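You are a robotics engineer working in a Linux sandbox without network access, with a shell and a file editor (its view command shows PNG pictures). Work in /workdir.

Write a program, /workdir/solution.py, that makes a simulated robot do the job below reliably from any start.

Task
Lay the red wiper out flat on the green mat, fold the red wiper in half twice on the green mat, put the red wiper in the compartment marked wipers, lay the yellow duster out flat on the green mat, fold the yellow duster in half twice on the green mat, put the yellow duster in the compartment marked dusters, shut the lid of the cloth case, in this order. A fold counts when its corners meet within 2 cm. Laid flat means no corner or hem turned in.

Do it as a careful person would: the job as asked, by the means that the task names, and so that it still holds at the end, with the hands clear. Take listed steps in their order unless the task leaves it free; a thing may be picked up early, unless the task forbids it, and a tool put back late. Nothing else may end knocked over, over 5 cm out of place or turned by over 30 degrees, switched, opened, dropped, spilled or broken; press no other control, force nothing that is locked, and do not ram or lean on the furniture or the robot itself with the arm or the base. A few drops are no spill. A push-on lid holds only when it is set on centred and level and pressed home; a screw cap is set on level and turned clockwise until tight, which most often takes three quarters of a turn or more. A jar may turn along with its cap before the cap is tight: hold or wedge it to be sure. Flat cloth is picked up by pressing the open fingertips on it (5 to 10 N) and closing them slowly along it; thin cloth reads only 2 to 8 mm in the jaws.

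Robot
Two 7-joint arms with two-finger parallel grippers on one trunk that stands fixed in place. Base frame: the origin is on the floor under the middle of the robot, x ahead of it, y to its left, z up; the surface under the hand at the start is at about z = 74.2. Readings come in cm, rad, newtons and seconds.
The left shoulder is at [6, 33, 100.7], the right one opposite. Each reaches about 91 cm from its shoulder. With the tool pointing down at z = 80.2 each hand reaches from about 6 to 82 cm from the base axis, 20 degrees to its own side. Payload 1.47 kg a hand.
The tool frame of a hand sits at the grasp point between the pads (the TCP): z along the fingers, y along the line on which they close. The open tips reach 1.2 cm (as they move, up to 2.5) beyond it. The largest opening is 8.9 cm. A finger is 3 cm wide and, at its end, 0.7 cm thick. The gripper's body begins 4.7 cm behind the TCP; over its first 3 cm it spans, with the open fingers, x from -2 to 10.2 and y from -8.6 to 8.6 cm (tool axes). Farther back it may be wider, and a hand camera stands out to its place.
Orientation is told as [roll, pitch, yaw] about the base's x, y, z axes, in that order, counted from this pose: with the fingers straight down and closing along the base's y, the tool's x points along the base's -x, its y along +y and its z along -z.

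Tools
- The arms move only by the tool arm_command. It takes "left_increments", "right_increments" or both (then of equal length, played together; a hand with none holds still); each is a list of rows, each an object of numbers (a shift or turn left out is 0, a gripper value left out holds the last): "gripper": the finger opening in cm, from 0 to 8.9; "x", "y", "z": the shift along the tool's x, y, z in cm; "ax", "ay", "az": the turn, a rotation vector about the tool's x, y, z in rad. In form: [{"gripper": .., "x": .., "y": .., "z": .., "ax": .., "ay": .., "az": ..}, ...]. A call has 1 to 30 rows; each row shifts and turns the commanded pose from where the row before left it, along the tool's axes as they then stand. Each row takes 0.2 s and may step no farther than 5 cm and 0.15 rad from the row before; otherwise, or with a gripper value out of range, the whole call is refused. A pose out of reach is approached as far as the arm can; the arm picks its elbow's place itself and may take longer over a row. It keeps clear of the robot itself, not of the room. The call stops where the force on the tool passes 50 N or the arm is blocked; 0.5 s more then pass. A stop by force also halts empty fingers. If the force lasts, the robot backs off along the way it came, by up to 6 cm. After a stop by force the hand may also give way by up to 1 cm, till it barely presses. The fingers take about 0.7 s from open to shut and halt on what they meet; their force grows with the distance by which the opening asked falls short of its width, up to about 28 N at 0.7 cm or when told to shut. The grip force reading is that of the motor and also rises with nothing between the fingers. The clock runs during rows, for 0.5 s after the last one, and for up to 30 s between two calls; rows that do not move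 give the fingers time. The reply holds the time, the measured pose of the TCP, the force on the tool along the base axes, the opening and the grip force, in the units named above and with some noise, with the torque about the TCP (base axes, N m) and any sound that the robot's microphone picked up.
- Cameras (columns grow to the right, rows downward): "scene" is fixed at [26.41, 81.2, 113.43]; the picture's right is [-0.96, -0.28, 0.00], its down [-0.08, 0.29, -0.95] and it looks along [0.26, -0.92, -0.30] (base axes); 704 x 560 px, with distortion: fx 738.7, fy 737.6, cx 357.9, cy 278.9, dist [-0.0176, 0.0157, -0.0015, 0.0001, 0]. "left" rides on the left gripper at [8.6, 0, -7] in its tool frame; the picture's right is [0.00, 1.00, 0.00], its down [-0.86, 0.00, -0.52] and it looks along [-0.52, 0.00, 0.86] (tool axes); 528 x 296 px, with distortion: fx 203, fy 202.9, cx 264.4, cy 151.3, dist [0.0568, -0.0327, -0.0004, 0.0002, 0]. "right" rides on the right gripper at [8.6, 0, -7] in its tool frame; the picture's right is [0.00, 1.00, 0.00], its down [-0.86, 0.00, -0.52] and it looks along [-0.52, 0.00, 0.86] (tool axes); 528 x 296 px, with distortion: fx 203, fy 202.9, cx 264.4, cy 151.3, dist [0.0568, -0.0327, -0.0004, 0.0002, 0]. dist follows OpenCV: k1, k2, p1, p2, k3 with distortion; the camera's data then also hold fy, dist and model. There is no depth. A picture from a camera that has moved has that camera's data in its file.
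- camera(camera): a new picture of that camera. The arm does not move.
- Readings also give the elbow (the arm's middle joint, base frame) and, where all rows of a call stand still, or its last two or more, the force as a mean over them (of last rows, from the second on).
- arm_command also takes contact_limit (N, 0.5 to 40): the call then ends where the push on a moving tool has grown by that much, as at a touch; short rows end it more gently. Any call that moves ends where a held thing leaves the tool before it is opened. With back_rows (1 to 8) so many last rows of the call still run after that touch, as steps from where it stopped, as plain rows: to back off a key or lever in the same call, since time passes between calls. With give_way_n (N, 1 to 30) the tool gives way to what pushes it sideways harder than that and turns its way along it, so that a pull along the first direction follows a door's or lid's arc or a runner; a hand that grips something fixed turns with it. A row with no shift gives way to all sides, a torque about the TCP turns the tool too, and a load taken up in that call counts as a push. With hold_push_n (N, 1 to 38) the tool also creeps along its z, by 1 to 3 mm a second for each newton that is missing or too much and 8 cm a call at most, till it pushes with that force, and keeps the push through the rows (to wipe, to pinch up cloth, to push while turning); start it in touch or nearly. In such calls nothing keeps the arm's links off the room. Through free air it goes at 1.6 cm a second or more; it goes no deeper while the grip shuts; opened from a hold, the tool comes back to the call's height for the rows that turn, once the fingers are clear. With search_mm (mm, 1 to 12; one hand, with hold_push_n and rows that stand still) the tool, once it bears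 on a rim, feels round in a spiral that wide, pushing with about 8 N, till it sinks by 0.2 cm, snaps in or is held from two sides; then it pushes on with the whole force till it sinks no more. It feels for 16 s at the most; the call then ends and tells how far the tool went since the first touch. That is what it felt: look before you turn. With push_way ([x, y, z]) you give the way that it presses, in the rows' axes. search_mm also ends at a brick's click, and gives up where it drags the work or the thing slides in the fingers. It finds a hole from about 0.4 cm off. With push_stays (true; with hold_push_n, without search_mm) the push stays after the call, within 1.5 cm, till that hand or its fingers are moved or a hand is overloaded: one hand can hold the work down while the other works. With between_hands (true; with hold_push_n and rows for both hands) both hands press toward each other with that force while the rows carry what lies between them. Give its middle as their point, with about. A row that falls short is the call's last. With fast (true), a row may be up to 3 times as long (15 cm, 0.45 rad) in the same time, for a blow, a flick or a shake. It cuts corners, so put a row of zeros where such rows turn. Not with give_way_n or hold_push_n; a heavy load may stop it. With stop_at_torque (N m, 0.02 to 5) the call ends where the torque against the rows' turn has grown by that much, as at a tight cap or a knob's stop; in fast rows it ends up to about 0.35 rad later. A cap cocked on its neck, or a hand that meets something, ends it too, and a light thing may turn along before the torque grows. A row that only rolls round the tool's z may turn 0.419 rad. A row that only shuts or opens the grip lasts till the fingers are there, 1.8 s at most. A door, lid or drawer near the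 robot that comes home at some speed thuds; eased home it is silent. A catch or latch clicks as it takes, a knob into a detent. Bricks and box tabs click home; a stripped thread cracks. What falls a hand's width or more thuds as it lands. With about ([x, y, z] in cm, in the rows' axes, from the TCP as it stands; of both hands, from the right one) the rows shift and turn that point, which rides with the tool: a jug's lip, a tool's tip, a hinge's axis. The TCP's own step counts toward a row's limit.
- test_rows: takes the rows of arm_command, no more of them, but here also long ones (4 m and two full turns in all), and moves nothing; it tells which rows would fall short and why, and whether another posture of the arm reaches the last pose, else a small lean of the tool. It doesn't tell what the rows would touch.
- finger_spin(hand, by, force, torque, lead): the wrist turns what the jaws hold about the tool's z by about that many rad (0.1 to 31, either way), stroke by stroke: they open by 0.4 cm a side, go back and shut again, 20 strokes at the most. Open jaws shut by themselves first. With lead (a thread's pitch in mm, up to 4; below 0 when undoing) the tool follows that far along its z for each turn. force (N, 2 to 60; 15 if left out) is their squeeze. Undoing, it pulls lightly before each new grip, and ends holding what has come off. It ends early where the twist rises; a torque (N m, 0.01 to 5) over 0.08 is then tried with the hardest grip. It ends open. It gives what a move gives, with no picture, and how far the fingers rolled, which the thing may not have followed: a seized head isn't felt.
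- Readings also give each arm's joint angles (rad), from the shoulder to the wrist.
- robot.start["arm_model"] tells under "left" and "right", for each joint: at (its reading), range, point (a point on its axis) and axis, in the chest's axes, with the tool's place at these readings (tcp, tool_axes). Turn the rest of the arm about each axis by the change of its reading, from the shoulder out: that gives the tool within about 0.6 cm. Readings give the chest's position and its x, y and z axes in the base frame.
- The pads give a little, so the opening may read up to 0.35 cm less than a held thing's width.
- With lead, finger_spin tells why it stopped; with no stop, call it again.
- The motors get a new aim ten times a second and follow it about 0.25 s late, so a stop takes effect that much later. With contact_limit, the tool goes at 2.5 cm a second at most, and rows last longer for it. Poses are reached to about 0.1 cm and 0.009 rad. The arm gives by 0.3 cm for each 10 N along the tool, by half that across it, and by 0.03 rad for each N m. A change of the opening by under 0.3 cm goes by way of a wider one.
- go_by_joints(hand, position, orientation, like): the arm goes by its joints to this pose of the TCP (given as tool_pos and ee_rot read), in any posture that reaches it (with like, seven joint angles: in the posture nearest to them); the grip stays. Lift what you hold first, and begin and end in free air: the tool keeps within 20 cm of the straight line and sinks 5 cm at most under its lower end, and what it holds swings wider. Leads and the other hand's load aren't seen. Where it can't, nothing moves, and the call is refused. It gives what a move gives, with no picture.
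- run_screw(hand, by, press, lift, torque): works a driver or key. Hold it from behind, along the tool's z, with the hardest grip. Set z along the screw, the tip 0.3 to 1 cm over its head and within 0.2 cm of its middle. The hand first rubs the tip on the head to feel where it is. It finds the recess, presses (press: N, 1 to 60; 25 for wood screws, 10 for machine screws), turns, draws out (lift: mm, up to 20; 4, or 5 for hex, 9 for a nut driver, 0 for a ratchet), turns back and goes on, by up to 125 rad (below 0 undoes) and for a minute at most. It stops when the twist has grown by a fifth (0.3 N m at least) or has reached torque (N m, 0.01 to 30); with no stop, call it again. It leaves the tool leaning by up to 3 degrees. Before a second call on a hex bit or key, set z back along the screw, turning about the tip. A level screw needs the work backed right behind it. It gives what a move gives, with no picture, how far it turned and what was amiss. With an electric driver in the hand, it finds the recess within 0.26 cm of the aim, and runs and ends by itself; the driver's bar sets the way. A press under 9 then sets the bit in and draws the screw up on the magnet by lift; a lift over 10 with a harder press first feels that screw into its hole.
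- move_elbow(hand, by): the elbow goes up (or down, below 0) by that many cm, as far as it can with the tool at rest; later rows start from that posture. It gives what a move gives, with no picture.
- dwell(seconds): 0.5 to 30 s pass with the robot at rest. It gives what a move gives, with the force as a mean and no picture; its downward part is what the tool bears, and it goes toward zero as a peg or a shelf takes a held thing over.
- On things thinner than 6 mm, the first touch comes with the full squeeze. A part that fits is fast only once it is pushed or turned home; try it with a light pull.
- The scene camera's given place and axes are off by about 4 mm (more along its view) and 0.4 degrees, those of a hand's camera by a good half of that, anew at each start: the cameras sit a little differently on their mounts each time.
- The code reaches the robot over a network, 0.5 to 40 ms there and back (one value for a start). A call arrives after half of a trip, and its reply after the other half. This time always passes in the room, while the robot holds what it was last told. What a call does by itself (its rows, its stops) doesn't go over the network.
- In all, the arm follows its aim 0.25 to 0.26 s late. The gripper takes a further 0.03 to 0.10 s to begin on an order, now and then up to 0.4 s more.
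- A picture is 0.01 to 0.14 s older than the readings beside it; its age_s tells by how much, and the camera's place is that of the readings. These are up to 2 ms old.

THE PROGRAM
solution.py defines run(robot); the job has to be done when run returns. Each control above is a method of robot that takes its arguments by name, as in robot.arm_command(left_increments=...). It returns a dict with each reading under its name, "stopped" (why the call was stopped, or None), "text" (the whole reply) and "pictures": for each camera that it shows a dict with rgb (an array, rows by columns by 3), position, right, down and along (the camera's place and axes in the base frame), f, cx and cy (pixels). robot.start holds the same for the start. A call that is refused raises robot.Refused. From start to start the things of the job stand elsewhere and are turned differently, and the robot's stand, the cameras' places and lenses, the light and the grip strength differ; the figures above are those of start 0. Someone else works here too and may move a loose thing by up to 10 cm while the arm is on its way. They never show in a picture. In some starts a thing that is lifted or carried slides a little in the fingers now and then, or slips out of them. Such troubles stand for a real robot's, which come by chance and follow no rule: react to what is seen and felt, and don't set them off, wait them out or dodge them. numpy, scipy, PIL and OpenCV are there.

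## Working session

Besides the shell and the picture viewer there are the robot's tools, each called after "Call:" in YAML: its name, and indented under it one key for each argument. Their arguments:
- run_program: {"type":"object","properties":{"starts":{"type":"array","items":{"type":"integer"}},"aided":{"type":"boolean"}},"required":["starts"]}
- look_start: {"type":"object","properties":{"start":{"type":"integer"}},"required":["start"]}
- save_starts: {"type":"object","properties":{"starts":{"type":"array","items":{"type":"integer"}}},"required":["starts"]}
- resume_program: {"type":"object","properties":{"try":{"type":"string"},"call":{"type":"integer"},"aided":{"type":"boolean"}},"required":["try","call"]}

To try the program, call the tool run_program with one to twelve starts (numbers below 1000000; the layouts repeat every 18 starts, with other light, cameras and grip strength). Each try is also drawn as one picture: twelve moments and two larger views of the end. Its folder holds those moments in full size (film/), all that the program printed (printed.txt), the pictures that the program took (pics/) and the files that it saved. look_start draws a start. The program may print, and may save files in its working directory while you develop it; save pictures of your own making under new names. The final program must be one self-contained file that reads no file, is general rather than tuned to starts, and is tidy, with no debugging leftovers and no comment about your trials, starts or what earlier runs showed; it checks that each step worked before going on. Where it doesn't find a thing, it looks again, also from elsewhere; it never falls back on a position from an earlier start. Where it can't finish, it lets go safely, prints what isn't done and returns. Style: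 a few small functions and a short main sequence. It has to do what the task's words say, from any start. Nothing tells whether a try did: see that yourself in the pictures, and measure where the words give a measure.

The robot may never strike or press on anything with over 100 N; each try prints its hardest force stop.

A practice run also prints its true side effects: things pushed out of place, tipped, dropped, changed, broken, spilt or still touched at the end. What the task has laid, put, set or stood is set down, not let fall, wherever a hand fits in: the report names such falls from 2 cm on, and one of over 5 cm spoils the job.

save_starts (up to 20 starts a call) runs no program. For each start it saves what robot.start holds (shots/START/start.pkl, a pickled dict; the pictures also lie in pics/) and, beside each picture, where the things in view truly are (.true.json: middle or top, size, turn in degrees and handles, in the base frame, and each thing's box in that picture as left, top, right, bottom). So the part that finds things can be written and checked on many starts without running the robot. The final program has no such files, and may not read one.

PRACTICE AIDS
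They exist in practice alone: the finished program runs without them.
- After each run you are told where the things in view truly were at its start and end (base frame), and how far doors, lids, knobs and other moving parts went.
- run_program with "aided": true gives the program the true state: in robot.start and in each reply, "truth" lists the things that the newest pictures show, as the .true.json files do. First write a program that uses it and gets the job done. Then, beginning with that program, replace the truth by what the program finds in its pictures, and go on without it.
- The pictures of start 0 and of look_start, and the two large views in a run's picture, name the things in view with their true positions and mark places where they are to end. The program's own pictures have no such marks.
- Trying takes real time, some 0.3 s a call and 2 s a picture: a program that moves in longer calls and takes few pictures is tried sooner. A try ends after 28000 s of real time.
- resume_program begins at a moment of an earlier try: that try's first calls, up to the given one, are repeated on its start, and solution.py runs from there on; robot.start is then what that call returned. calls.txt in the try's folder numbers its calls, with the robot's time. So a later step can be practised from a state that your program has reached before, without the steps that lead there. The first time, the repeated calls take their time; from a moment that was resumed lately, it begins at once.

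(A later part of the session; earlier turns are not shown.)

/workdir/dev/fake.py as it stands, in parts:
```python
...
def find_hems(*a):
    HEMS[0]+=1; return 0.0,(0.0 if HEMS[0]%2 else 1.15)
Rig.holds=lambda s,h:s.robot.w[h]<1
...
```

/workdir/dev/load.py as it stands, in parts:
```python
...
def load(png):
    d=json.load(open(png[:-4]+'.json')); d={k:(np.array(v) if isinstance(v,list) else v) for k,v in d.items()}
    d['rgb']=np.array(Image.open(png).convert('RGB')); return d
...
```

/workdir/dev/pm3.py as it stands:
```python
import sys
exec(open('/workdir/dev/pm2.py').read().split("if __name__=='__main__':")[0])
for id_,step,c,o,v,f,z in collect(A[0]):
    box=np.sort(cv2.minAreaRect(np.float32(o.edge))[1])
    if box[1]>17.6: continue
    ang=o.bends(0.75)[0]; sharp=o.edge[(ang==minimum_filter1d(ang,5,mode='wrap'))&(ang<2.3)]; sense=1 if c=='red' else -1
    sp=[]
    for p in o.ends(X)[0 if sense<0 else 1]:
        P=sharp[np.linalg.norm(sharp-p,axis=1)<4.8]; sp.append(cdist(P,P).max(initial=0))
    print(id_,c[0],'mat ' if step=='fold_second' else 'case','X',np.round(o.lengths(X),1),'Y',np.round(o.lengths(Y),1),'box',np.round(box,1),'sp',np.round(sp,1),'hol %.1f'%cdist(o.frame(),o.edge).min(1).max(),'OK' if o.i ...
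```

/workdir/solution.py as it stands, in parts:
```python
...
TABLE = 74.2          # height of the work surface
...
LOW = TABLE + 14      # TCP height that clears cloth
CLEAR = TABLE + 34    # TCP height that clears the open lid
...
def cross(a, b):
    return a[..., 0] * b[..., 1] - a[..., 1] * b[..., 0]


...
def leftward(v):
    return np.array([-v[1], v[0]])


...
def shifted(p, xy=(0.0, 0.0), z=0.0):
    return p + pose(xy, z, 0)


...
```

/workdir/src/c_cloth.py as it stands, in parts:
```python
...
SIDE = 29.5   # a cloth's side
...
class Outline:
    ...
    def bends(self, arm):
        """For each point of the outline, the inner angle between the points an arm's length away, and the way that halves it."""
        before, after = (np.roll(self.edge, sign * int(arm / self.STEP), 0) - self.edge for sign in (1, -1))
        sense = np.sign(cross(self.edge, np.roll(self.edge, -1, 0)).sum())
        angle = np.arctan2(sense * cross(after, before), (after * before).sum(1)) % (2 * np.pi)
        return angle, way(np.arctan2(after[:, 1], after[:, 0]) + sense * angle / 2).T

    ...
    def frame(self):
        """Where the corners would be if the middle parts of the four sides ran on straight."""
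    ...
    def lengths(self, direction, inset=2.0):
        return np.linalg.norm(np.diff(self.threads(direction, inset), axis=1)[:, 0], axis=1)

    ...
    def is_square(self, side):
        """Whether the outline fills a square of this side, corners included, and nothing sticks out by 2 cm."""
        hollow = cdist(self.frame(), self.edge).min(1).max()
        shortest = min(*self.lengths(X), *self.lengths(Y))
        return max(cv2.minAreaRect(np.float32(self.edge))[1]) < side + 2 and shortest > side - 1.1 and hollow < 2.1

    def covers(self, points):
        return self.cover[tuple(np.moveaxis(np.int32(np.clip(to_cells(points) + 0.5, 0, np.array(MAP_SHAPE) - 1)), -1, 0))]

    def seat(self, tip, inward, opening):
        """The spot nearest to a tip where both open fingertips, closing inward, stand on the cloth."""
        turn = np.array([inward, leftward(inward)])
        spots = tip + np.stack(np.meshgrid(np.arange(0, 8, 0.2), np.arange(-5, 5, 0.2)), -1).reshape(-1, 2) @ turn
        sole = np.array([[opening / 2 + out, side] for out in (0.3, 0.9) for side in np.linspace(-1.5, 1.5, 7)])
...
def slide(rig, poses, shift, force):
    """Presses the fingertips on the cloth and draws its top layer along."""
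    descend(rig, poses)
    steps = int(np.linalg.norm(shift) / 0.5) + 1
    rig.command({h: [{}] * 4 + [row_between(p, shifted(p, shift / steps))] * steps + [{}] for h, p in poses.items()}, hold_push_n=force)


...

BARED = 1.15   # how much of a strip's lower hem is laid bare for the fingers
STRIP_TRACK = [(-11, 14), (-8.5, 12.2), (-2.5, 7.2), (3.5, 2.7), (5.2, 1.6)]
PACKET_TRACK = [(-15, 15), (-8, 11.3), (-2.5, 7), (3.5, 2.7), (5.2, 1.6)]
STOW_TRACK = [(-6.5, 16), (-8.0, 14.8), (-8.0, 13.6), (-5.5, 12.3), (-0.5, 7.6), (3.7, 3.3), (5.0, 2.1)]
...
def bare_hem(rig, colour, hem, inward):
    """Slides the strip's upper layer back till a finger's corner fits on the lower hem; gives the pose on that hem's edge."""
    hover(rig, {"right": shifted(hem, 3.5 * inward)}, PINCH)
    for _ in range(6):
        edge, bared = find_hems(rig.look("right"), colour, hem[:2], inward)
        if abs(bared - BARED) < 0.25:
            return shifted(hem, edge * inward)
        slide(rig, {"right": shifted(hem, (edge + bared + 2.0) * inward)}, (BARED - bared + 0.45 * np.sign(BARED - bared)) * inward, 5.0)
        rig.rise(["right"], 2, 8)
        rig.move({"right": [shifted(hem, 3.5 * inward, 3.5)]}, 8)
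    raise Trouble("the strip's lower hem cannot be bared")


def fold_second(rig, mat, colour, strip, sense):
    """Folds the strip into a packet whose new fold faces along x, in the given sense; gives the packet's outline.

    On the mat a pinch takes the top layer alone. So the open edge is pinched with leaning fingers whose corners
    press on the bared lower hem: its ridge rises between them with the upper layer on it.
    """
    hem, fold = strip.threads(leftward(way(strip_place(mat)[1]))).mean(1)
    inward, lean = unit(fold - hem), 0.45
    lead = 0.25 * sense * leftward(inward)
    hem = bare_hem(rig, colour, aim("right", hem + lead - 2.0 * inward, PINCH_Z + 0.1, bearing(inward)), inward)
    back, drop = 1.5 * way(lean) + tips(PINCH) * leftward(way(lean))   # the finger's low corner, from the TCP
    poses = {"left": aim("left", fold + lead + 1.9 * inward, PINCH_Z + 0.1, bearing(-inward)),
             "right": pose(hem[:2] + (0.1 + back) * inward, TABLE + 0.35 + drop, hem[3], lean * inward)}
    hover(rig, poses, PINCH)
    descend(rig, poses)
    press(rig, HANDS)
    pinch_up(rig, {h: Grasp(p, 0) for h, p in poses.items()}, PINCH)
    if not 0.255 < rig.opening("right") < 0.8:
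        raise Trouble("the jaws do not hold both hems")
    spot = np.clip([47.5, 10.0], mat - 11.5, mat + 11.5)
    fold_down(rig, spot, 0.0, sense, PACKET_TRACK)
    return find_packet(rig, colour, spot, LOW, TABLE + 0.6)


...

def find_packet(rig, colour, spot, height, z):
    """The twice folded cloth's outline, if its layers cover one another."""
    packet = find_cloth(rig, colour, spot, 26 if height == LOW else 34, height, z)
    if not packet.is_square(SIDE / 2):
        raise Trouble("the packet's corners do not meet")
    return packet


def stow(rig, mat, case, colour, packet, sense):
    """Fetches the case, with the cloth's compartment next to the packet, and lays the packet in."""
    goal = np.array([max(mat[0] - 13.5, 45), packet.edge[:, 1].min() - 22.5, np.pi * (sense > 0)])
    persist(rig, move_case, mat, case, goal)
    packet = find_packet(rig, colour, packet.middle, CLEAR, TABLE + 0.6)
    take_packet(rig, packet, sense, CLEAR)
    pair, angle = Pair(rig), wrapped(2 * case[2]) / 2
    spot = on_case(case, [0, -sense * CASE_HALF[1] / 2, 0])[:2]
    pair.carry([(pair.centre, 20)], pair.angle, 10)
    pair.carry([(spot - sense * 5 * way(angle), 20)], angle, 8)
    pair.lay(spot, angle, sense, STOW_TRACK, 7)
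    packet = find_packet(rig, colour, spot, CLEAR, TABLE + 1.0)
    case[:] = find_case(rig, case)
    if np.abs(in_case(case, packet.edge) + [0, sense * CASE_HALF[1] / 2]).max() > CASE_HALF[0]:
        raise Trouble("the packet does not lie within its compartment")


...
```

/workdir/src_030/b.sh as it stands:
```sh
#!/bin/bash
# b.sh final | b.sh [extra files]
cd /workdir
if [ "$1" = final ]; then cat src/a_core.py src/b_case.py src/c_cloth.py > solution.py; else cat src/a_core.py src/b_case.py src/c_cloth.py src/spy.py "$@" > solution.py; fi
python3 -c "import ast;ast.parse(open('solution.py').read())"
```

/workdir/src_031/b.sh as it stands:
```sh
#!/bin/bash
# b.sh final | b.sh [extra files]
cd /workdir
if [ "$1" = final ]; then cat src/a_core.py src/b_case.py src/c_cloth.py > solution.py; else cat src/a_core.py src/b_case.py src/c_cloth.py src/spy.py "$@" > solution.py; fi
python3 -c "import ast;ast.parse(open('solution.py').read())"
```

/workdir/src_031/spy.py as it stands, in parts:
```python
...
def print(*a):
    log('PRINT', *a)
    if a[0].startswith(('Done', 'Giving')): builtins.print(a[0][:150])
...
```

View /workdir/dev/m.png

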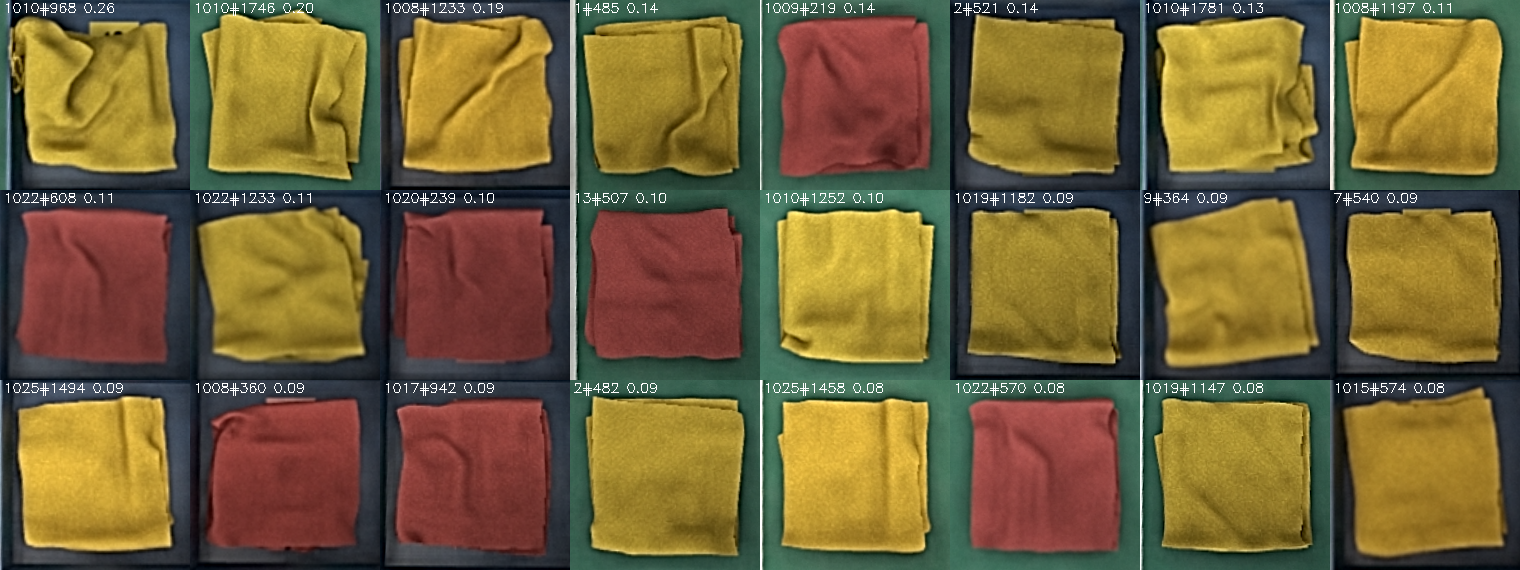

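```bash
cd /workdir; cat > dev/roll.py <<'E'
import pickle,sys,numpy as np,json
for run in ('031','032'):
    R=pickle.load(open(f'/workdir/dev/corner{run}.pkl','rb')); rows=[]
    for r in R:
        j=json.load(open(r['o'].replace('.png','.json'))); k=json.load(open(r['d'].replace('.png','.json'))) if r['d'] else j
        ri=np.array(j['right']); F=np.array(r['fs'][0])
        rows.append((ri[2],k['right'][2],F[:2]@ri[:2],r['mv'][1],r['id'],r['res'],r['J'],r['w1'],r['q'][5]))
    if run=='032':
        for x in sorted(rows): print('%.4f %.4f Fy=%.1f mv=%.2f'%x[:4],*x[4:])
    a=np.array([x[0] for x in rows])
    for lo,hi in ((-1,-.006),(-.006,-.003),(-.003,0),(0,.003),(.003,.006),(.006,1)):
        v=[x for x in rows if lo<=x[0]<hi]; print(run,lo,hi,len(v),{k:sum(x[5]==k for x in v) for k in ('good','pack','jaws','stop')})
E
python3 dev/roll.py
```

```text
031 -1 -0.006 9 {'good': 4, 'pack': 2, 'jaws': 3, 'stop': 0}
031 -0.006 -0.003 22 {'good': 9, 'pack': 4, 'jaws': 7, 'stop': 2}
031 -0.003 0 21 {'good': 4, 'pack': 4, 'jaws': 13, 'stop': 0}
031 0 0.003 24 {'good': 8, 'pack': 7, 'jaws': 8, 'stop': 1}
031 0.003 0.006 10 {'good': 4, 'pack': 1, 'jaws': 5, 'stop': 0}
031 0.006 1 2 {'good': 1, 'pack': 0, 'jaws': 1, 'stop': 0}
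-0.0112 -0.0023 Fy=-0.5 mv=0.37 2#466 good 0.37 0.48 0.0
-0.0092 0.0003 Fy=1.3 mv=-0.34 13#491 good 0.25 0.25 0.1
-0.0076 0.0005 Fy=1.3 mv=0.20 8#141 pack 0.73 0.88 0.2
-0.0065 -0.0023 Fy=-0.8 mv=0.14 14#187 good 0.29 0.3 0.0
-0.0057 0.0000 Fy=1.4 mv=0.09 4#184 pack 0.29 0.31 0.0
-0.0054 0.0012 Fy=-1.2 mv=0.13 7#483 good 0.35 0.38 0.5
-0.0053 0.0005 Fy=-0.3 mv=-0.19 15#474 good 0.33 0.36 0.2
-0.0042 -0.0038 Fy=2.3 mv=-0.36 9#180 good 0.33 0.33 0.1
-0.0034 -0.0049 Fy=1.5 mv=0.02 0#442 good 0.37 0.37 0.1
-0.0021 -0.0020 Fy=-0.0 mv=0.10 7#370 good 0.27 0.41 0.0
-0.0021 -0.0011 Fy=1.5 mv=-0.13 1#469 good 0.3 0.6 0.2
-0.0017 -0.0008 Fy=1.5 mv=0.17 15#394 stop 0 0.0 0.2
-0.0015 0.0060 Fy=-0.9 mv=-0.06 0#593 pack 0.43 0.47 0.1
-0.0001 -0.0098 Fy=1.8 mv=0.25 4#486 stop 0 0.0 0.1
0.0010 0.0003 Fy=1.1 mv=-0.10 14#416 good 0.37 0.37 0.1
0.0011 -0.0011 Fy=1.4 mv=0.13 4#557 stop 0 0.16 0.2
0.0017 -0.0030 Fy=0.8 mv=-0.01 2#322 good 0.34 0.34 0.0
0.0022 -0.0031 Fy=0.2 mv=0.01 4#629 jaws 0.22 0.22 0.2
0.0023 0.0003 Fy=3.2 mv=-0.06 13#285 good 0.26 0.31 0.2
0.0025 -0.0015 Fy=1.1 mv=0.11 4#305 stop 0 0.0 0.1
0.0026 -0.0034 Fy=2.2 mv=0.03 9#306 good 0.37 0.37 0.0
0.0027 0.0000 Fy=2.6 mv=-0.48 0#367 stop 0 0.12 0.1
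0.0031 -0.0058 Fy=1.5 mv=-0.11 10#247 good 0.34 0.34 0.0
0.0035 -0.0008 Fy=0.5 mv=-0.17 3#134 pack 0.36 0.36 1.0
0.0045 -0.0001 Fy=0.0 mv=0.08 14#603 good 0.36 0.36 0.1
0.0048 -0.0002 Fy=1.3 mv=-0.01 15#313 stop 0 0.02 0.1
0.0055 -0.0020 Fy=1.7 mv=0.07 13#421 stop 0 0.0 0.1
0.0059 0.0000 Fy=1.1 mv=-0.28 2#198 pack 0.41 0.49 0.0
0.0063 0.0046 Fy=1.6 mv=-0.00 1#249 pack 0.42 0.49 0.1
032 -1 -0.006 4 {'good': 3, 'pack': 1, 'jaws': 0, 'stop': 0}
032 -0.006 -0.003 5 {'good': 4, 'pack': 1, 'jaws': 0, 'stop': 0}
032 -0.003 0 5 {'good': 2, 'pack': 1, 'jaws': 0, 'stop': 2}
032 0 0.003 8 {'good': 4, 'pack': 0, 'jaws': 1, 'stop': 3}
032 0.003 0.006 6 {'good': 2, 'pack': 2, 'jaws': 0, 'stop': 2}
032 0.006 1 1 {'good': 0, 'pack': 1, 'jaws': 0, 'stop': 0}
```

```bash
cd /workdir; python3 - <<'E'
p='src/c_cloth.py'; s=open(p).read()
def rep(a,b):
    global s
    assert s.count(a)==1,(a,s.count(a)); s=s.replace(a,b)
rep('''        """Whether the outline fills a square of this side, corners included, and nothing sticks out by 2 cm."""
        hollow = cdist(self.frame(), self.edge).min(1).max()
        shortest = min(*self.lengths(X), *self.lengths(Y))
        return max(cv2.minAreaRect(np.float32(self.edge))[1]) < side + 2 and shortest > side - 1.1 and hollow < 2.1
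''','''        """Whether the outline fills a square of this side, corners included, and nothing sticks out by 2 cm."""
        hollow = cdist(self.frame(), self.edge).min(1).max()
        misfit = np.abs(np.r_[self.lengths(X), self.lengths(Y)] - side - 0.1).max()
        return max(cv2.minAreaRect(np.float32(self.edge))[1]) < side + 2 and misfit < 1.15 and hollow < 2.1

    def tip_spread(self, direction):
        """The greatest distance between the layers' tips that show at either of the two corners toward a direction."""
        angle = self.bends(0.5)[0]
        points = self.edge[(angle == minimum_filter1d(angle, 5, mode="wrap")) & (angle < 2.5)] - self.middle
        groups = [points[(points @ direction > 2) & (side * cross(direction, points) > 4.3)] for side in (1, -1)]
        return max(cdist(group, group).max(initial=0) for group in groups)
''')
rep('''BARED = 1.15   # how much of a strip's lower hem is laid bare for the fingers
''','''BARED = 1.1                             # how much of a strip's lower hem is laid bare for the fingers
LEAD = {"red": 0.1, "yellow": 0.4}      # the extra length given to the half that trails on the mat
''')
rep("PACKET_TRACK = [(-15, 15), (-8, 11.3), (-2.5, 7), (3.5, 2.7), (5.2, 1.6)]","PACKET_TRACK = [(-17, 15), (-10, 11.3), (-4.5, 7), (1.5, 2.8), (5.2, 1.6)]")
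rep("lead = 0.25 * sense * leftward(inward)","lead = LEAD[colour] * sense * leftward(inward)")
rep('''        slide(rig, {"right": shifted(hem, (edge + bared + 2.0) * inward)}, (BARED - bared + 0.45 * np.sign(BARED - bared)) * inward, 5.0)
''','''        shift = 1.25 * (BARED - bared) + 0.17 * np.sign(BARED - bared)   # the layer follows the fingers only in part
        slide(rig, {"right": shifted(hem, (edge + bared + 2.0) * inward)}, shift * inward, 5.0)
''')
rep("if not 0.255 < rig.opening","if not 0.245 < rig.opening")
rep("return find_packet(rig, colour, spot, LOW, TABLE + 0.6)","return find_packet(rig, colour, spot, sense, LOW, TABLE + 0.6)")
rep('''def find_packet(rig, colour, spot, height, z):
    """The twice folded cloth's outline, if its layers cover one another."""
''','''def find_packet(rig, colour, spot, sense, height, z):
    """The twice folded cloth's outline, if its layers cover one another and their corners meet."""
''')
rep("    if not packet.is_square(SIDE / 2):","    if not packet.is_square(SIDE / 2) or packet.tip_spread(-sense * X) > 2:")
rep("find_packet(rig, colour, packet.middle, CLEAR, TABLE + 0.6)","find_packet(rig, colour, packet.middle, sense, CLEAR, TABLE + 0.6)")
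rep("find_packet(rig, colour, spot, CLEAR, TABLE + 1.0)","find_packet(rig, colour, spot, sense, CLEAR, TABLE + 1.0)")
open(p,'w').write(s)
E
sed -i "s/else 1.15)/else 1.1)/" dev/fake.py; python3 dev/fake.py; src/b.sh final; python3 -m pyflakes solution.py; wc -l solution.py; grep -n -i "debug\|trial\|open(\|start " solution.py | head; python3 dev/pm3.py 032 | grep -c OK
```

```text
(58.8, -14) 0 [41.9 62.3  2.1  7.5] [23.2 59.7  2.9  8.3] [27.3 62.1  2.8  3.3]
(58.8, -14) 1 [41.9 62.3  2.1  7.5] [28.9 59.9  2.9  8.3] [22.5 59.7  2.8  3.3]
(43.8, 11) 0 [27.3 62.3  2.4  7.3] [26.7 55.6  2.9  8.4] [32.4 62.4  2.6  3.3]
(43.8, 11) 1 [27.3 62.3  2.4  7.3] [30.3 57.8  2.9  8.4] [25.5 53.5  2.7  3.3]
(43.8, -14) 0 [36.  59.5  2.1  6.9] [23.2 59.7  2.8  8.3] [27.1 61.9  2.8  3.3]
(43.8, -14) 1 [36.  59.5  2.1  6.9] [26.4 59.9  2.8  8.3] [22.2 59.5  2.8  3.3]
(48.8, -4) 0 [34.8 62.1  2.3  7.5] [27.9 56.2  2.9  8.4] [31.2 62.1  2.7  3.3]
(48.8, -4) 1 [34.8 62.1  2.3  7.5] [31.5 56.8  2.9  8.4] [24.5 52.8  2.7  3.3]
(53.8, 1) 0 [35.5 62.   2.3  7.5] [26.7 55.6  2.9  8.4] [32.4 62.4  2.6  3.3]
(53.8, 1) 1 [35.5 62.   2.3  7.5] [30.3 57.8  2.9  8.4] [25.5 53.5  2.7  3.3]
1205 solution.py
666:            start = rear - side * inset * leftward(along)
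668:            lines.append(start + np.outer([reach.max(), reach.min()] if len(reach) else [0, 0], along))
947:    start = end - 31 * sense * X
950:    track = [(start + past * sense * X, height) for past, height in ((2, 27), (12, 18), (22, 9), (31, 0.7))]
19
python3.13: No module named pyflakes
```

Call:
run_program:
  starts: [2016,2017,2019,2020,2021,2024,2026,2027,2028,2029,2031,2032]
  aided: false

```text
start 2016: the program ran to its end; ended at 2055 s after 929 calls; force stops 0; side effects: none; picture: runs/033_start2016/film.png
truly, at the start (base frame, cm): red wiper middle [48.5, 18.7, 75.9]; green mat top [58.8, -14.0, 74.2], turned -90.0 degrees; compartment marked wipers top [71.9, -22.1, 74.6], turned 113.0 degrees; yellow duster middle [67.9, 23.5, 76.0]; compartment marked dusters top [54.5, -29.6, 74.6], turned 113.0 degrees; cloth case lid middle [57.9, -13.5, 88.9], turned to 110.0 degrees (shut 0.0, open 110.0); cloth case middle [63.2, -25.9, 76.4], turned 113.0 degrees
truly, at the end (base frame, cm): red wiper middle [71.2, -22.0, 75.1]; green mat top [58.8, -14.0, 74.2], turned -90.0 degrees; compartment marked wipers top [70.5, -22.1, 74.6], turned 113.0 degrees; yellow duster middle [52.5, -29.0, 75.1]; compartment marked dusters top [53.1, -29.6, 74.6], turned 113.0 degrees; cloth case lid middle [62.1, -26.5, 78.9], turned to -0.0 degrees (shut 0.0, open 110.0)
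truly, parts that move: cloth case lid turns from 0 (shut) to 110 (open) degrees: 110 at the start, -0 to 110 on the way, -0 at the end
move_case: a move was stopped (stopped in row 15 (right hand): the held thing left the tool; the commanded pose is now the measured one); trying again
laying out the red cloth: the cloth offers no second hold; going on
the red cloth: the packet's corners do not meet; laying it out anew
move_case: a move was stopped (stopped in row 11 (right hand): the held thing left the tool; the commanded pose is now the measured one); trying again
laying out the red cloth: the cloth offers no second hold; going on
laying out the red cloth: a hand has no cloth; going on
laying out the red cloth: a move was stopped (stopped in row 3 (left hand): the held thing left the tool; the commanded pose is now the measured one); going on
the red cloth: a move was stopped (stopped in row 14 (right hand): the held thing left the tool; the commanded pose is now the measured one); laying it out anew
move_case: a move was stopped (stopped in row 10 (right hand): the held thing left the tool; the commanded pose is now the measured one); trying again
laying out the yellow cloth: the cloth offers no second hold; going on
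move_case: the case has not come up with the hand; trying again
Done: both cloths are folded and in the shut case.

start 2017: the program ran to its end; ended at 3943 s after 1791 calls; force stops 0; side effects: none; picture: runs/033_start2017/film.png
truly, at the start (base frame, cm): red wiper middle [43.1, 23.7, 76.0]; green mat top [53.8, -9.0, 74.2], turned -90.0 degrees; compartment marked wipers top [41.0, -49.5, 74.5], turned -8.0 degrees; yellow duster middle [67.2, 27.4, 75.8]; compartment marked dusters top [43.6, -30.7, 74.6], turned -8.0 degrees; cloth case lid middle [55.7, -42.0, 88.8], turned to 110.0 degrees (shut 0.0, open 110.0); cloth case middle [42.3, -40.1, 76.4], turned -8.0 degrees
truly, at the end (base frame, cm): red wiper middle [39.8, -50.2, 75.0]; green mat top [53.8, -9.0, 74.2], turned -90.0 degrees; compartment marked wipers top [39.6, -49.2, 74.5], turned -8.0 degrees; yellow duster middle [43.1, -30.2, 75.3]; compartment marked dusters top [42.2, -30.4, 74.6], turned -8.0 degrees; cloth case lid middle [40.2, -39.7, 78.8], turned to -0.0 degrees (shut 0.0, open 110.0); cloth case middle [40.9, -39.8, 76.4], turned -8.0 degrees
truly, parts that move: cloth case lid turns from 0 (shut) to 110 (open) degrees: 110 at the start, -0 to 110 on the way, -0 at the end
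move_case: the case has not come up with the hand; trying again
laying out the red cloth: the cloth offers no second hold; going on
laying out the red cloth: the cloth offers no second hold; going on
the red cloth: the packet's corners do not meet; laying it out anew
laying out the yellow cloth: the cloth offers no second hold; going on
the yellow cloth: the corners of the first fold do not meet; laying it out anew
the yellow cloth: the packet's corners do not meet; laying it out anew
the yellow cloth: the packet's corners do not meet; laying it out anew
the yellow cloth: the packet's corners do not meet; laying it out anew
the yellow cloth: the packet's corners do not meet; laying it out anew
the yellow cloth: a move was stopped (stopped in row 8 (right hand): the held thing left the tool; the commanded pose is now the measured one); laying it out anew
the yellow cloth: the packet's corners do not meet; laying it out anew
the yellow cloth: the corners of the first fold do not meet; laying it out anew
the yellow cloth: the packet's corners do not meet; laying it out anew
the yellow cloth: the packet's corners do not meet; laying it out anew
laying out the yellow cloth: the cloth offers no second hold; going on
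laying out the yellow cloth: the cloth offers no second hold; going on
laying out the yellow cloth: the cloth offers no second hold; going on
Done: both cloths are folded and in the shut case.

start 2019: the program ran to its end; ended at 3637 s after 1610 calls; force stops 2, the hardest at 50 N; side effects: none; picture: runs/033_start2019/film.png
truly, at the start (base frame, cm): red wiper middle [33.7, 24.1, 76.1]; green mat top [43.8, -14.0, 74.2], turned -90.0 degrees; compartment marked wipers top [40.0, -30.2, 74.6], turned -28.0 degrees; yellow duster middle [56.7, 27.2, 75.5]; compartment marked dusters top [49.0, -13.5, 74.6], turned -28.0 degrees; cloth case lid middle [56.4, -28.3, 88.9], turned to 110.0 degrees (shut 0.0, open 110.0); cloth case middle [44.5, -21.9, 76.4], turned -28.0 degrees
truly, at the end (base frame, cm): red wiper middle [38.3, -31.5, 75.1]; green mat top [43.8, -14.0, 74.2], turned -90.0 degrees; compartment marked wipers top [38.5, -30.9, 74.6], turned -29.0 degrees; yellow duster middle [47.2, -13.3, 75.7]; compartment marked dusters top [47.6, -14.2, 74.6], turned -29.0 degrees; cloth case lid middle [42.4, -22.2, 78.9], turned to -0.0 degrees (shut 0.0, open 110.0)
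truly, parts that move: cloth case lid turns from 0 (shut) to 110 (open) degrees: 110 at the start, -0 to 110 on the way, -0 at the end
the red cloth: the packet's corners do not meet; laying it out anew
move_case: a move was stopped (stopped in row 18 (right hand): the held thing left the tool; the commanded pose is now the measured one); trying again
laying out the red cloth: the cloth offers no second hold; going on
laying out the red cloth: the cloth offers no second hold; going on
laying out the red cloth: the cloth offers no second hold; going on
laying out the red cloth: the cloth offers no second hold; going on
laying out the red cloth: a move was stopped (stopped in row 4 (left hand): the held thing left the tool; the commanded pose is now the measured one); going on
the red cloth: a move was stopped (stopped in row 15 (right hand): the force on the tool passed its limit at 50 N (the readings are from after the stop); the commanded pose is now the measured one); laying it out anew
laying out the yellow cloth: the cloth offers no second hold; going on
move_case: a move was stopped (stopped in row 9 (right hand): the held thing left the tool; the commanded pose is now the measured one); trying again
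the yellow cloth: the packet's corners do not meet; laying it out anew
laying out the yellow cloth: the cloth offers no second hold; going on
Done: both cloths are folded and in the shut case.

start 2020: the program ran to its end; ended at 7287 s after 3305 calls; force stops 1, the hardest at 50 N; side effects: none; picture: runs/033_start2020/film.png
truly, at the start (base frame, cm): red wiper middle [41.8, 29.9, 76.0]; green mat top [53.8, -9.0, 74.2], turned -90.0 degrees; compartment marked wipers top [63.1, -26.8, 74.6], turned -155.0 degrees; yellow duster middle [64.9, 25.8, 76.0]; compartment marked dusters top [71.1, -44.0, 74.5], turned -155.0 degrees; cloth case lid middle [54.9, -41.2, 88.8], turned to 110.0 degrees (shut 0.0, open 110.0)
truly, at the end (base frame, cm): red wiper middle [61.8, -25.1, 75.3]; green mat top [53.8, -9.0, 74.2], turned -90.0 degrees; compartment marked wipers top [61.8, -26.6, 74.6], turned -155.0 degrees; yellow duster middle [70.2, -44.2, 75.4]; compartment marked dusters top [69.9, -43.8, 74.5], turned -155.0 degrees; cloth case lid middle [66.5, -34.9, 78.9], turned to -0.0 degrees (shut 0.0, open 110.0); cloth case middle [65.8, -35.2, 76.4], turned -155.0 degrees
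truly, parts that move: cloth case lid turns from 0 (shut) to 110 (open) degrees: 110 at the start, -0 to 110 on the way, -0 at the end
rs no second hold; going on
laying out the yellow cloth: the cloth offers no second hold; going on
the yellow cloth: the jaws do not hold both hems; laying it out anew
the yellow cloth: the packet's corners do not meet; laying it out anew
laying out the yellow cloth: the cloth offers no second hold; going on
the yellow cloth: the strip's lower hem cannot be bared; laying it out anew
the yellow cloth: the strip's lower hem cannot be bared; laying it out anew
the yellow cloth: a move was stopped (stopped in row 1 (right hand): the force on the tool passed its limit at 50 N (the readings are from after the stop); the commanded pose is now the measured one); laying it out anew
move_case: a move was stopped (stopped in row 25 (right hand): the held thing left the tool; the commanded pose is now the measured one); trying again
the yellow cloth: the packet's corners do not meet; laying it out anew
move_case: a move was stopped (stopped in row 8 (right hand): the held thing left the tool; the commanded pose is now the measured one); trying again
laying out the yellow cloth: the cloth offers no second hold; going on
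laying out the yellow cloth: a move was stopped (stopped in row 3 (left hand): the held thing left the tool; the commanded pose is now the measured one); going on
laying out the yellow cloth: a move was stopped (stopped in row 3 (left hand): the held thing left the tool; the commanded pose is now the measured one); going on
move_case: a move was stopped (stopped in row 22 (right hand): the held thing left the tool; the commanded pose is now the measured one); trying again
the yellow cloth: the packet's corners do not meet; laying it out anew
move_case: the case has not come up with the hand; trying again
laying out the yellow cloth: the cloth offers no second hold; going on
the yellow cloth: the packet's corners do not meet; laying it out anew
laying out the yellow cloth: the cloth offers no second hold; going on
laying out the yellow cloth: the cloth offers no second hold; going on
the yellow cloth: the jaws do not hold both hems; laying it out anew
the yellow cloth: the jaws do not hold both hems; laying it out anew
the yellow cloth: the jaws do not hold both hems; laying it out anew
the yellow cloth: the packet's corners do not meet; laying it out anew
move_case: a move was stopped (stopped in row 8 (right hand): the held thing left the tool; the commanded pose is now the measured one); trying again
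Done: both cloths are folded and in the shut case.

start 2021: the program ran to its end; ended at 3382 s after 1527 calls; force stops 0; side effects: wc duster on the floor; picture: runs/033_start2021/film.png
truly, at the start (base frame, cm): red wiper middle [47.2, 27.3, 76.3]; green mat top [58.8, -14.0, 74.2], turned -90.0 degrees; compartment marked wipers top [69.3, -29.0, 74.6], turned 20.0 degrees; yellow duster middle [69.1, 23.6, 75.7]; compartment marked dusters top [62.7, -11.2, 74.6], turned 20.0 degrees; cloth case middle [66.0, -20.1, 76.4], turned 20.0 degrees; cloth case lid middle [78.7, -15.4, 88.9], turned to 110.0 degrees (shut 0.0, open 110.0)
truly, at the end (base frame, cm): red wiper middle [46.2, -60.7, 75.3]; green mat top [58.8, -14.0, 74.2], turned -90.0 degrees; compartment marked wipers top [47.2, -60.7, 74.4], turned -90.0 degrees; compartment marked dusters top [66.2, -60.6, 74.4], turned -90.0 degrees; cloth case lid middle [56.8, -74.2, 88.7], turned to 110.0 degrees (shut 0.0, open 110.0); cloth case middle [56.7, -60.7, 76.2], turned -90.0 degrees
truly, parts that move: cloth case lid turns from 0 (shut) to 110 (open) degrees: 110 at the start, 110 to 110 on the way, 110 at the end
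laying out the red cloth: the cloth offers no second hold; going on
laying out the red cloth: the cloth offers no second hold; going on
laying out the red cloth: a move was stopped (stopped in row 3 (left hand): the held thing left the tool; the commanded pose is now the measured one); going on
laying out the red cloth: a move was stopped (stopped in row 3 (left hand): the held thing left the tool; the commanded pose is now the measured one); going on
laying out the red cloth: a hand has no cloth; going on
laying out the red cloth: a move was stopped (stopped in row 3 (left hand): the held thing left the tool; the commanded pose is now the measured one); going on
laying out the red cloth: the cloth offers no second hold; going on
laying out the red cloth: the cloth offers no second hold; going on
laying out the red cloth: a hand has no cloth; going on
laying out the red cloth: the cloth offers no second hold; going on
the red cloth: the jaws do not hold both hems; laying it out anew
the red cloth: the packet's corners do not meet; laying it out anew
laying out the red cloth: a hand has no cloth; going on
laying out the red cloth: a hand has no cloth; going on
the red cloth: the packet's corners do not meet; laying it out anew
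laying out the red cloth: the cloth offers no second hold; going on
laying out the red cloth: the cloth offers no second hold; going on
laying out the red cloth: the cloth offers no second hold; going on
laying out the red cloth: the cloth offers no second hold; going on
the red cloth: the packet's corners do not meet; laying it out anew
laying out the yellow cloth: the cloth offers no second hold; going on
laying out the yellow cloth: the cloth offers no second hold; going on
laying out the yellow cloth: a hand has no cloth; going on
Giving up, as the yellow cloth is not to be seen. Not done: fold and stow the yellow duster; put the case back and shut its lid.

start 2024: the program ran to its end; ended at 5986 s after 2724 calls; force stops 2, the hardest at 50 N; side effects: none; picture: runs/033_start2024/film.png
truly, at the start (base frame, cm): red wiper middle [35.8, 27.7, 75.9]; green mat top [48.8, -9.0, 74.2], turned -90.0 degrees; compartment marked wipers top [46.7, -35.8, 74.6], turned 5.0 degrees; yellow duster middle [60.5, 26.7, 76.1]; compartment marked dusters top [45.0, -16.9, 74.6], turned 5.0 degrees; cloth case lid middle [59.3, -25.2, 88.9], turned to 110.0 degrees (shut 0.0, open 110.0); cloth case middle [45.8, -26.4, 76.4], turned 5.0 degrees
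truly, at the end (base frame, cm): red wiper middle [36.8, -56.1, 75.2]; green mat top [48.8, -9.0, 74.2], turned -90.0 degrees; compartment marked wipers top [37.4, -56.0, 74.4], turned -90.0 degrees; yellow duster middle [32.1, -18.5, 76.2]; compartment marked dusters top [56.4, -56.1, 74.4], turned -90.0 degrees; cloth case lid middle [46.9, -69.6, 88.7], turned to 110.0 degrees (shut 0.0, open 110.0); cloth case middle [46.9, -56.0, 76.2], turned -90.0 degrees
truly, parts that move: cloth case lid turns from 0 (shut) to 110 (open) degrees: 110 at the start, 110 to 110 on the way, 110 at the end
ed in row 8 (left hand): the held thing left the tool; the commanded pose is now the measured one); going on
laying out the yellow cloth: a move was stopped (stopped in row 9 (left hand): the held thing left the tool; the commanded pose is now the measured one); going on
laying out the yellow cloth: a move was stopped (stopped in row 27 (left hand): the held thing left the tool; the commanded pose is now the measured one); going on
laying out the yellow cloth: a move was stopped (stopped in row 5 (left hand): the held thing left the tool; the commanded pose is now the measured one); going on
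laying out the yellow cloth: a move was stopped (stopped in row 7 (left hand): the held thing left the tool; the commanded pose is now the measured one); going on
laying out the yellow cloth: a move was stopped (stopped in row 7 (left hand): the held thing left the tool; the commanded pose is now the measured one); going on
laying out the yellow cloth: a move was stopped (stopped in row 10 (left hand): the arm was blocked; the commanded pose is now the measured one); going on
laying out the yellow cloth: a move was stopped (stopped in row 9 (left hand): the held thing left the tool; the commanded pose is now the measured one); going on
laying out the yellow cloth: a move was stopped (stopped in row 12 (left hand): the arm was blocked; the commanded pose is now the measured one); going on
laying out the yellow cloth: a move was stopped (stopped in row 11 (left hand): the held thing left the tool; the commanded pose is now the measured one); going on
laying out the yellow cloth: a move was stopped (stopped in row 14 (left hand): the held thing left the tool; the commanded pose is now the measured one); going on
laying out the yellow cloth: a move was stopped (stopped in row 11 (left hand): the arm was blocked; the commanded pose is now the measured one); going on
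laying out the yellow cloth: a move was stopped (stopped in row 11 (left hand): the arm was blocked; the commanded pose is now the measured one); going on
laying out the yellow cloth: a move was stopped (stopped in row 8 (left hand): the held thing left the tool; the commanded pose is now the measured one); going on
laying out the yellow cloth: a move was stopped (stopped in row 12 (left hand): the held thing left the tool; the commanded pose is now the measured one); going on
Giving up, as the yellow cloth does not come to lie flat. Not done: fold and stow the yellow duster; put the case back and shut its lid.

start 2026: the program ran to its end; ended at 1630 s after 725 calls; force stops 0; side effects: none; picture: runs/033_start2026/film.png
truly, at the start (base frame, cm): red wiper middle [41.6, 31.8, 75.6]; green mat top [53.7, -4.0, 74.2], turned -90.0 degrees; compartment marked wipers top [54.9, -18.3, 74.6], turned 29.0 degrees; yellow duster middle [63.4, 32.0, 75.8]; compartment marked dusters top [45.7, -1.7, 74.6], turned 29.0 degrees; cloth case lid middle [62.2, -3.5, 88.9], turned to 110.0 degrees (shut 0.0, open 110.0); cloth case middle [50.3, -10.0, 76.4], turned 29.0 degrees
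truly, at the end (base frame, cm): red wiper middle [54.6, -19.0, 75.4]; green mat top [53.7, -4.0, 74.2], turned -90.0 degrees; compartment marked wipers top [54.0, -18.8, 74.6], turned 29.0 degrees; yellow duster middle [44.3, -2.3, 75.2]; compartment marked dusters top [44.7, -2.2, 74.6], turned 29.0 degrees
truly, parts that move: cloth case lid turns from 0 (shut) to 110 (open) degrees: 110 at the start, -0 to 110 on the way, -0 at the end
move_case: a move was stopped (stopped in row 15 (right hand): the held thing left the tool; the commanded pose is now the measured one); trying again
laying out the red cloth: the cloth offers no second hold; going on
laying out the red cloth: the cloth offers no second hold; going on
laying out the red cloth: the cloth offers no second hold; going on
laying out the red cloth: a hand has no cloth; going on
laying out the red cloth: the cloth offers no second hold; going on
laying out the red cloth: the cloth offers no second hold; going on
laying out the yellow cloth: the cloth offers no second hold; going on
laying out the yellow cloth: the cloth offers no second hold; going on
laying out the yellow cloth: the cloth offers no second hold; going on
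move_case: a move was stopped (stopped in row 8 (right hand): the held thing left the tool; the commanded pose is now the measured one); trying again
Done: both cloths are folded and in the shut case.

start 2027: the program ran to its end; ended at 5631 s after 2526 calls; force stops 0; side effects: none; picture: runs/033_start2027/film.png
truly, at the start (base frame, cm): red wiper middle [35.8, 28.7, 76.1]; green mat top [48.8, -4.0, 74.2], turned -90.0 degrees; compartment marked wipers top [67.3, -46.3, 74.4], turned 86.0 degrees; yellow duster middle [61.2, 28.0, 75.9]; compartment marked dusters top [48.3, -45.0, 74.4], turned 86.0 degrees; cloth case lid middle [58.8, -32.2, 88.7], turned to 110.0 degrees (shut 0.0, open 110.0)
truly, at the end (base frame, cm): red wiper middle [66.5, -46.5, 75.4]; green mat top [48.8, -4.0, 74.2], turned -90.0 degrees; compartment marked wipers top [65.9, -46.1, 74.4], turned 85.0 degrees; yellow duster middle [46.6, -44.9, 75.1]; compartment marked dusters top [47.0, -44.5, 74.4], turned 85.0 degrees; cloth case lid middle [56.4, -46.0, 78.7], turned to -0.0 degrees (shut 0.0, open 110.0); cloth case middle [56.4, -45.3, 76.2], turned 85.0 degrees
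truly, parts that move: cloth case lid turns from 0 (shut) to 110 (open) degrees: 110 at the start, -0 to 110 on the way, -0 at the end
laying out the red cloth: the cloth offers no second hold; going on
laying out the red cloth: the cloth offers no second hold; going on
laying out the red cloth: the cloth offers no second hold; going on
laying out the red cloth: the cloth offers no second hold; going on
laying out the red cloth: the cloth offers no second hold; going on
laying out the red cloth: the cloth offers no second hold; going on
laying out the red cloth: the cloth offers no second hold; going on
laying out the red cloth: the cloth offers no second hold; going on
the red cloth: the packet's corners do not meet; laying it out anew
laying out the red cloth: the cloth offers no second hold; going on
laying out the red cloth: a move was stopped (stopped in row 3 (right hand): the held thing left the tool; the commanded pose is now the measured one); going on
the red cloth: the corners of the first fold do not meet; laying it out anew
the red cloth: a hand has no cloth; laying it out anew
laying out the red cloth: the cloth offers no second hold; going on
laying out the red cloth: the cloth offers no second hold; going on
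laying out the red cloth: a move was stopped (stopped in row 3 (left hand): the held thing left the tool; the commanded pose is now the measured one); going on
laying out the red cloth: the cloth offers no second hold; going on
laying out the red cloth: the cloth offers no second hold; going on
laying out the red cloth: a move was stopped (stopped in row 3 (right hand): the held thing left the tool; the commanded pose is now the measured one); going on
the red cloth: the packet's corners do not meet; laying it out anew
laying out the red cloth: the cloth offers no second hold; going on
laying out the red cloth: a hand has no cloth; going on
laying out the red cloth: the cloth offers no second hold; going on
laying out the red cloth: the cloth offers no second hold; going on
laying out the red cloth: the cloth offers no second hold; going on
laying out the red cloth: the cloth offers no second hold; going on
laying out the red cloth: the cloth offers no second hold; going on
Done: both cloths are folded and in the shut case.

start 2028: the program ran to its end; ended at 1493 s after 613 calls; force stops 1, the hardest at 50 N; side effects: none; picture: runs/033_start2028/film.png
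truly, at the start (base frame, cm): red wiper middle [35.9, 27.3, 76.0]; green mat top [48.7, -4.0, 74.2], turned -90.0 degrees; compartment marked wipers top [63.5, -21.3, 74.6], turned 172.0 degrees; yellow duster middle [61.7, 36.9, 75.8]; cloth case lid middle [48.8, -29.0, 88.8], turned to 110.0 degrees (shut 0.0, open 110.0)
truly, at the end (base frame, cm): red wiper middle [54.5, -2.7, 75.8]; green mat top [48.7, -4.0, 74.2], turned -90.0 degrees; compartment marked wipers top [37.3, -51.1, 74.4], turned -90.0 degrees; yellow duster middle [61.7, 36.9, 75.8]; compartment marked dusters top [56.3, -51.0, 74.4], turned -90.0 degrees; cloth case lid middle [46.9, -64.6, 88.7], turned to 110.0 degrees (shut 0.0, open 110.0); cloth case middle [46.8, -51.1, 76.2], turned -90.0 degrees
truly, parts that move: cloth case lid turns from 0 (shut) to 110 (open) degrees: 110 at the start, 110 to 110 on the way, 110 at the end
tool; the commanded pose is now the measured one); going on
laying out the red cloth: a move was stopped (stopped in row 16 (left hand): the held thing left the tool; the commanded pose is now the measured one); going on
laying out the red cloth: a move was stopped (stopped in row 3 (left hand): the held thing left the tool; the commanded pose is now the measured one); going on
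laying out the red cloth: a move was stopped (stopped in row 9 (left hand): the held thing left the tool; the commanded pose is now the measured one); going on
laying out the red cloth: a move was stopped (stopped in row 13 (left hand): the held thing left the tool; the commanded pose is now the measured one); going on
laying out the red cloth: a move was stopped (stopped in row 8 (left hand): the held thing left the tool; the commanded pose is now the measured one); going on
laying out the red cloth: a move was stopped (stopped in row 13 (left hand): the held thing left the tool; the commanded pose is now the measured one); going on
laying out the red cloth: a move was stopped (stopped in row 12 (left hand): the arm was blocked; the commanded pose is now the measured one); going on
laying out the red cloth: a move was stopped (stopped in row 11 (left hand): the held thing left the tool; the commanded pose is now the measured one); going on
laying out the red cloth: a move was stopped (stopped in row 6 (right hand): the held thing left the tool; the commanded pose is now the measured one); going on
laying out the red cloth: the left arm fell short; going on
laying out the red cloth: the left arm fell short; going on
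laying out the red cloth: the left arm fell short; going on
laying out the red cloth: the left arm fell short; going on
laying out the red cloth: the left arm fell short; going on
laying out the red cloth: the left arm fell short; going on
laying out the red cloth: the left arm fell short; going on
laying out the red cloth: the left arm fell short; going on
laying out the red cloth: the left arm fell short; going on
laying out the red cloth: the left arm fell short; going on
laying out the red cloth: the left arm fell short; going on
laying out the red cloth: the left arm fell short; going on
laying out the red cloth: the left arm fell short; going on
laying out the red cloth: the left arm fell short; going on
Giving up, as the red cloth does not come to lie flat. Not done: fold and stow the red wiper; fold and stow the yellow duster; put the case back and shut its lid.

start 2029: the program ran to its end; ended at 3570 s after 1581 calls; force stops 0; side effects: none; picture: runs/033_start2029/film.png
truly, at the start (base frame, cm): red wiper middle [46.0, 31.0, 76.0]; green mat top [58.8, -4.0, 74.2], turned -90.0 degrees; compartment marked wipers top [62.7, -48.6, 74.5], turned 7.0 degrees; yellow duster middle [68.6, 36.2, 75.8]; compartment marked dusters top [60.4, -29.7, 74.6], turned 7.0 degrees
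truly, at the end (base frame, cm): red wiper middle [60.8, -49.4, 75.0]; green mat top [58.8, -4.0, 74.2], turned -90.0 degrees; compartment marked wipers top [60.7, -48.5, 74.5], turned 3.0 degrees; yellow duster middle [59.2, -29.9, 75.5]; compartment marked dusters top [59.7, -29.6, 74.6], turned 3.0 degrees; cloth case lid middle [59.5, -39.1, 78.8], turned to -0.0 degrees (shut 0.0, open 110.0); cloth case middle [60.2, -39.0, 76.4], turned 3.0 degrees
truly, parts that move: cloth case lid turns from 0 (shut) to 110 (open) degrees: 110 at the start, -0 to 110 on the way, -0 at the end
laying out the red cloth: the cloth offers no second hold; going on
the red cloth: the packet's corners do not meet; laying it out anew
laying out the red cloth: the cloth offers no second hold; going on
the red cloth: the packet's corners do not meet; laying it out anew
laying out the red cloth: the cloth offers no second hold; going on
the red cloth: the jaws do not hold both hems; laying it out anew
the red cloth: the jaws do not hold both hems; laying it out anew
the red cloth: the packet's corners do not meet; laying it out anew
laying out the red cloth: a hand has no cloth; going on
the red cloth: the corners of the first fold do not meet; laying it out anew
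the red cloth: the packet's corners do not meet; laying it out anew
the red cloth: a move was stopped (stopped in row 3 (right hand): the held thing left the tool; the commanded pose is now the measured one); laying it out anew
laying out the yellow cloth: the cloth offers no second hold; going on
laying out the yellow cloth: the cloth offers no second hold; going on
the yellow cloth: the jaws do not hold both hems; laying it out anew
Done: both cloths are folded and in the shut case.

start 2031: the program ran to its end; ended at 3766 s after 1678 calls; force stops 0; side effects: none; picture: runs/033_start2031/film.png
truly, at the start (base frame, cm): red wiper middle [35.9, 26.4, 76.0]; green mat top [48.8, -14.0, 74.2], turned -90.0 degrees; compartment marked wipers top [56.3, -14.2, 74.6], turned 174.0 degrees; yellow duster middle [56.9, 20.0, 75.8]; compartment marked dusters top [54.3, -33.1, 74.6], turned 174.0 degrees; cloth case lid middle [41.9, -22.2, 88.9], turned to 110.0 degrees (shut 0.0, open 110.0); cloth case middle [55.3, -23.7, 76.4], turned 174.0 degrees
truly, at the end (base frame, cm): red wiper middle [55.5, -13.9, 75.3]; green mat top [48.8, -14.0, 74.2], turned -90.0 degrees; compartment marked wipers top [54.8, -14.4, 74.6], turned 174.0 degrees; yellow duster middle [52.6, -34.3, 75.2]; compartment marked dusters top [52.7, -33.3, 74.6], turned 174.0 degrees; cloth case lid middle [54.4, -23.9, 78.9], turned to -0.0 degrees (shut 0.0, open 110.0)
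truly, parts that move: cloth case lid turns from 0 (shut) to 110 (open) degrees: 110 at the start, -0 to 110 on the way, -0 at the end
the red cloth: the fingertips do not come to bear on the cloth; laying it out anew
the red cloth: the packet's corners do not meet; laying it out anew
laying out the red cloth: the cloth offers no second hold; going on
the red cloth: the packet does not lie within its compartment; laying it out anew
laying out the red cloth: the cloth offers no second hold; going on
laying out the red cloth: the cloth offers no second hold; going on
laying out the yellow cloth: the cloth offers no second hold; going on
the yellow cloth: the packet's corners do not meet; laying it out anew
laying out the yellow cloth: the cloth offers no second hold; going on
laying out the yellow cloth: the cloth offers no second hold; going on
laying out the yellow cloth: the cloth offers no second hold; going on
laying out the yellow cloth: the cloth offers no second hold; going on
the yellow cloth: the packet's corners do not meet; laying it out anew
the yellow cloth: the packet's corners do not meet; laying it out anew
Done: both cloths are folded and in the shut case.

start 2032: the program ran to its end; ended at 2616 s after 1201 calls; force stops 0; side effects: none; picture: runs/033_start2032/film.png
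truly, at the start (base frame, cm): red wiper middle [47.6, 23.5, 76.1]; green mat top [58.8, -14.0, 74.2], turned -90.0 degrees; compartment marked wipers top [50.7, -24.0, 74.6], turned -71.0 degrees; yellow duster middle [70.6, 24.9, 75.9]; compartment marked dusters top [68.7, -17.6, 74.6], turned -71.0 degrees; cloth case lid middle [64.2, -33.5, 88.9], turned to 110.0 degrees (shut 0.0, open 110.0); cloth case middle [59.7, -20.8, 76.4], turned -71.0 degrees
truly, at the end (base frame, cm): red wiper middle [48.4, -24.1, 75.5]; green mat top [58.8, -14.0, 74.2], turned -90.0 degrees; compartment marked wipers top [49.1, -24.0, 74.6], turned -70.0 degrees; yellow duster middle [67.2, -16.8, 75.4]; compartment marked dusters top [67.0, -17.5, 74.6], turned -70.0 degrees
truly, parts that move: cloth case lid turns from 0 (shut) to 110 (open) degrees: 110 at the start, -0 to 110 on the way, -0 at the end
laying out the red cloth: the cloth offers no second hold; going on
laying out the red cloth: the cloth offers no second hold; going on
laying out the yellow cloth: the cloth offers no second hold; going on
the yellow cloth: the packet's corners do not meet; laying it out anew
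laying out the yellow cloth: a hand has no cloth; going on
laying out the yellow cloth: a hand has no cloth; going on
the yellow cloth: the jaws do not hold both hems; laying it out anew
the yellow cloth: the jaws do not hold both hems; laying it out anew
the yellow cloth: the jaws do not hold both hems; laying it out anew
the yellow cloth: the packet's corners do not meet; laying it out anew
Done: both cloths are folded and in the shut case.
```

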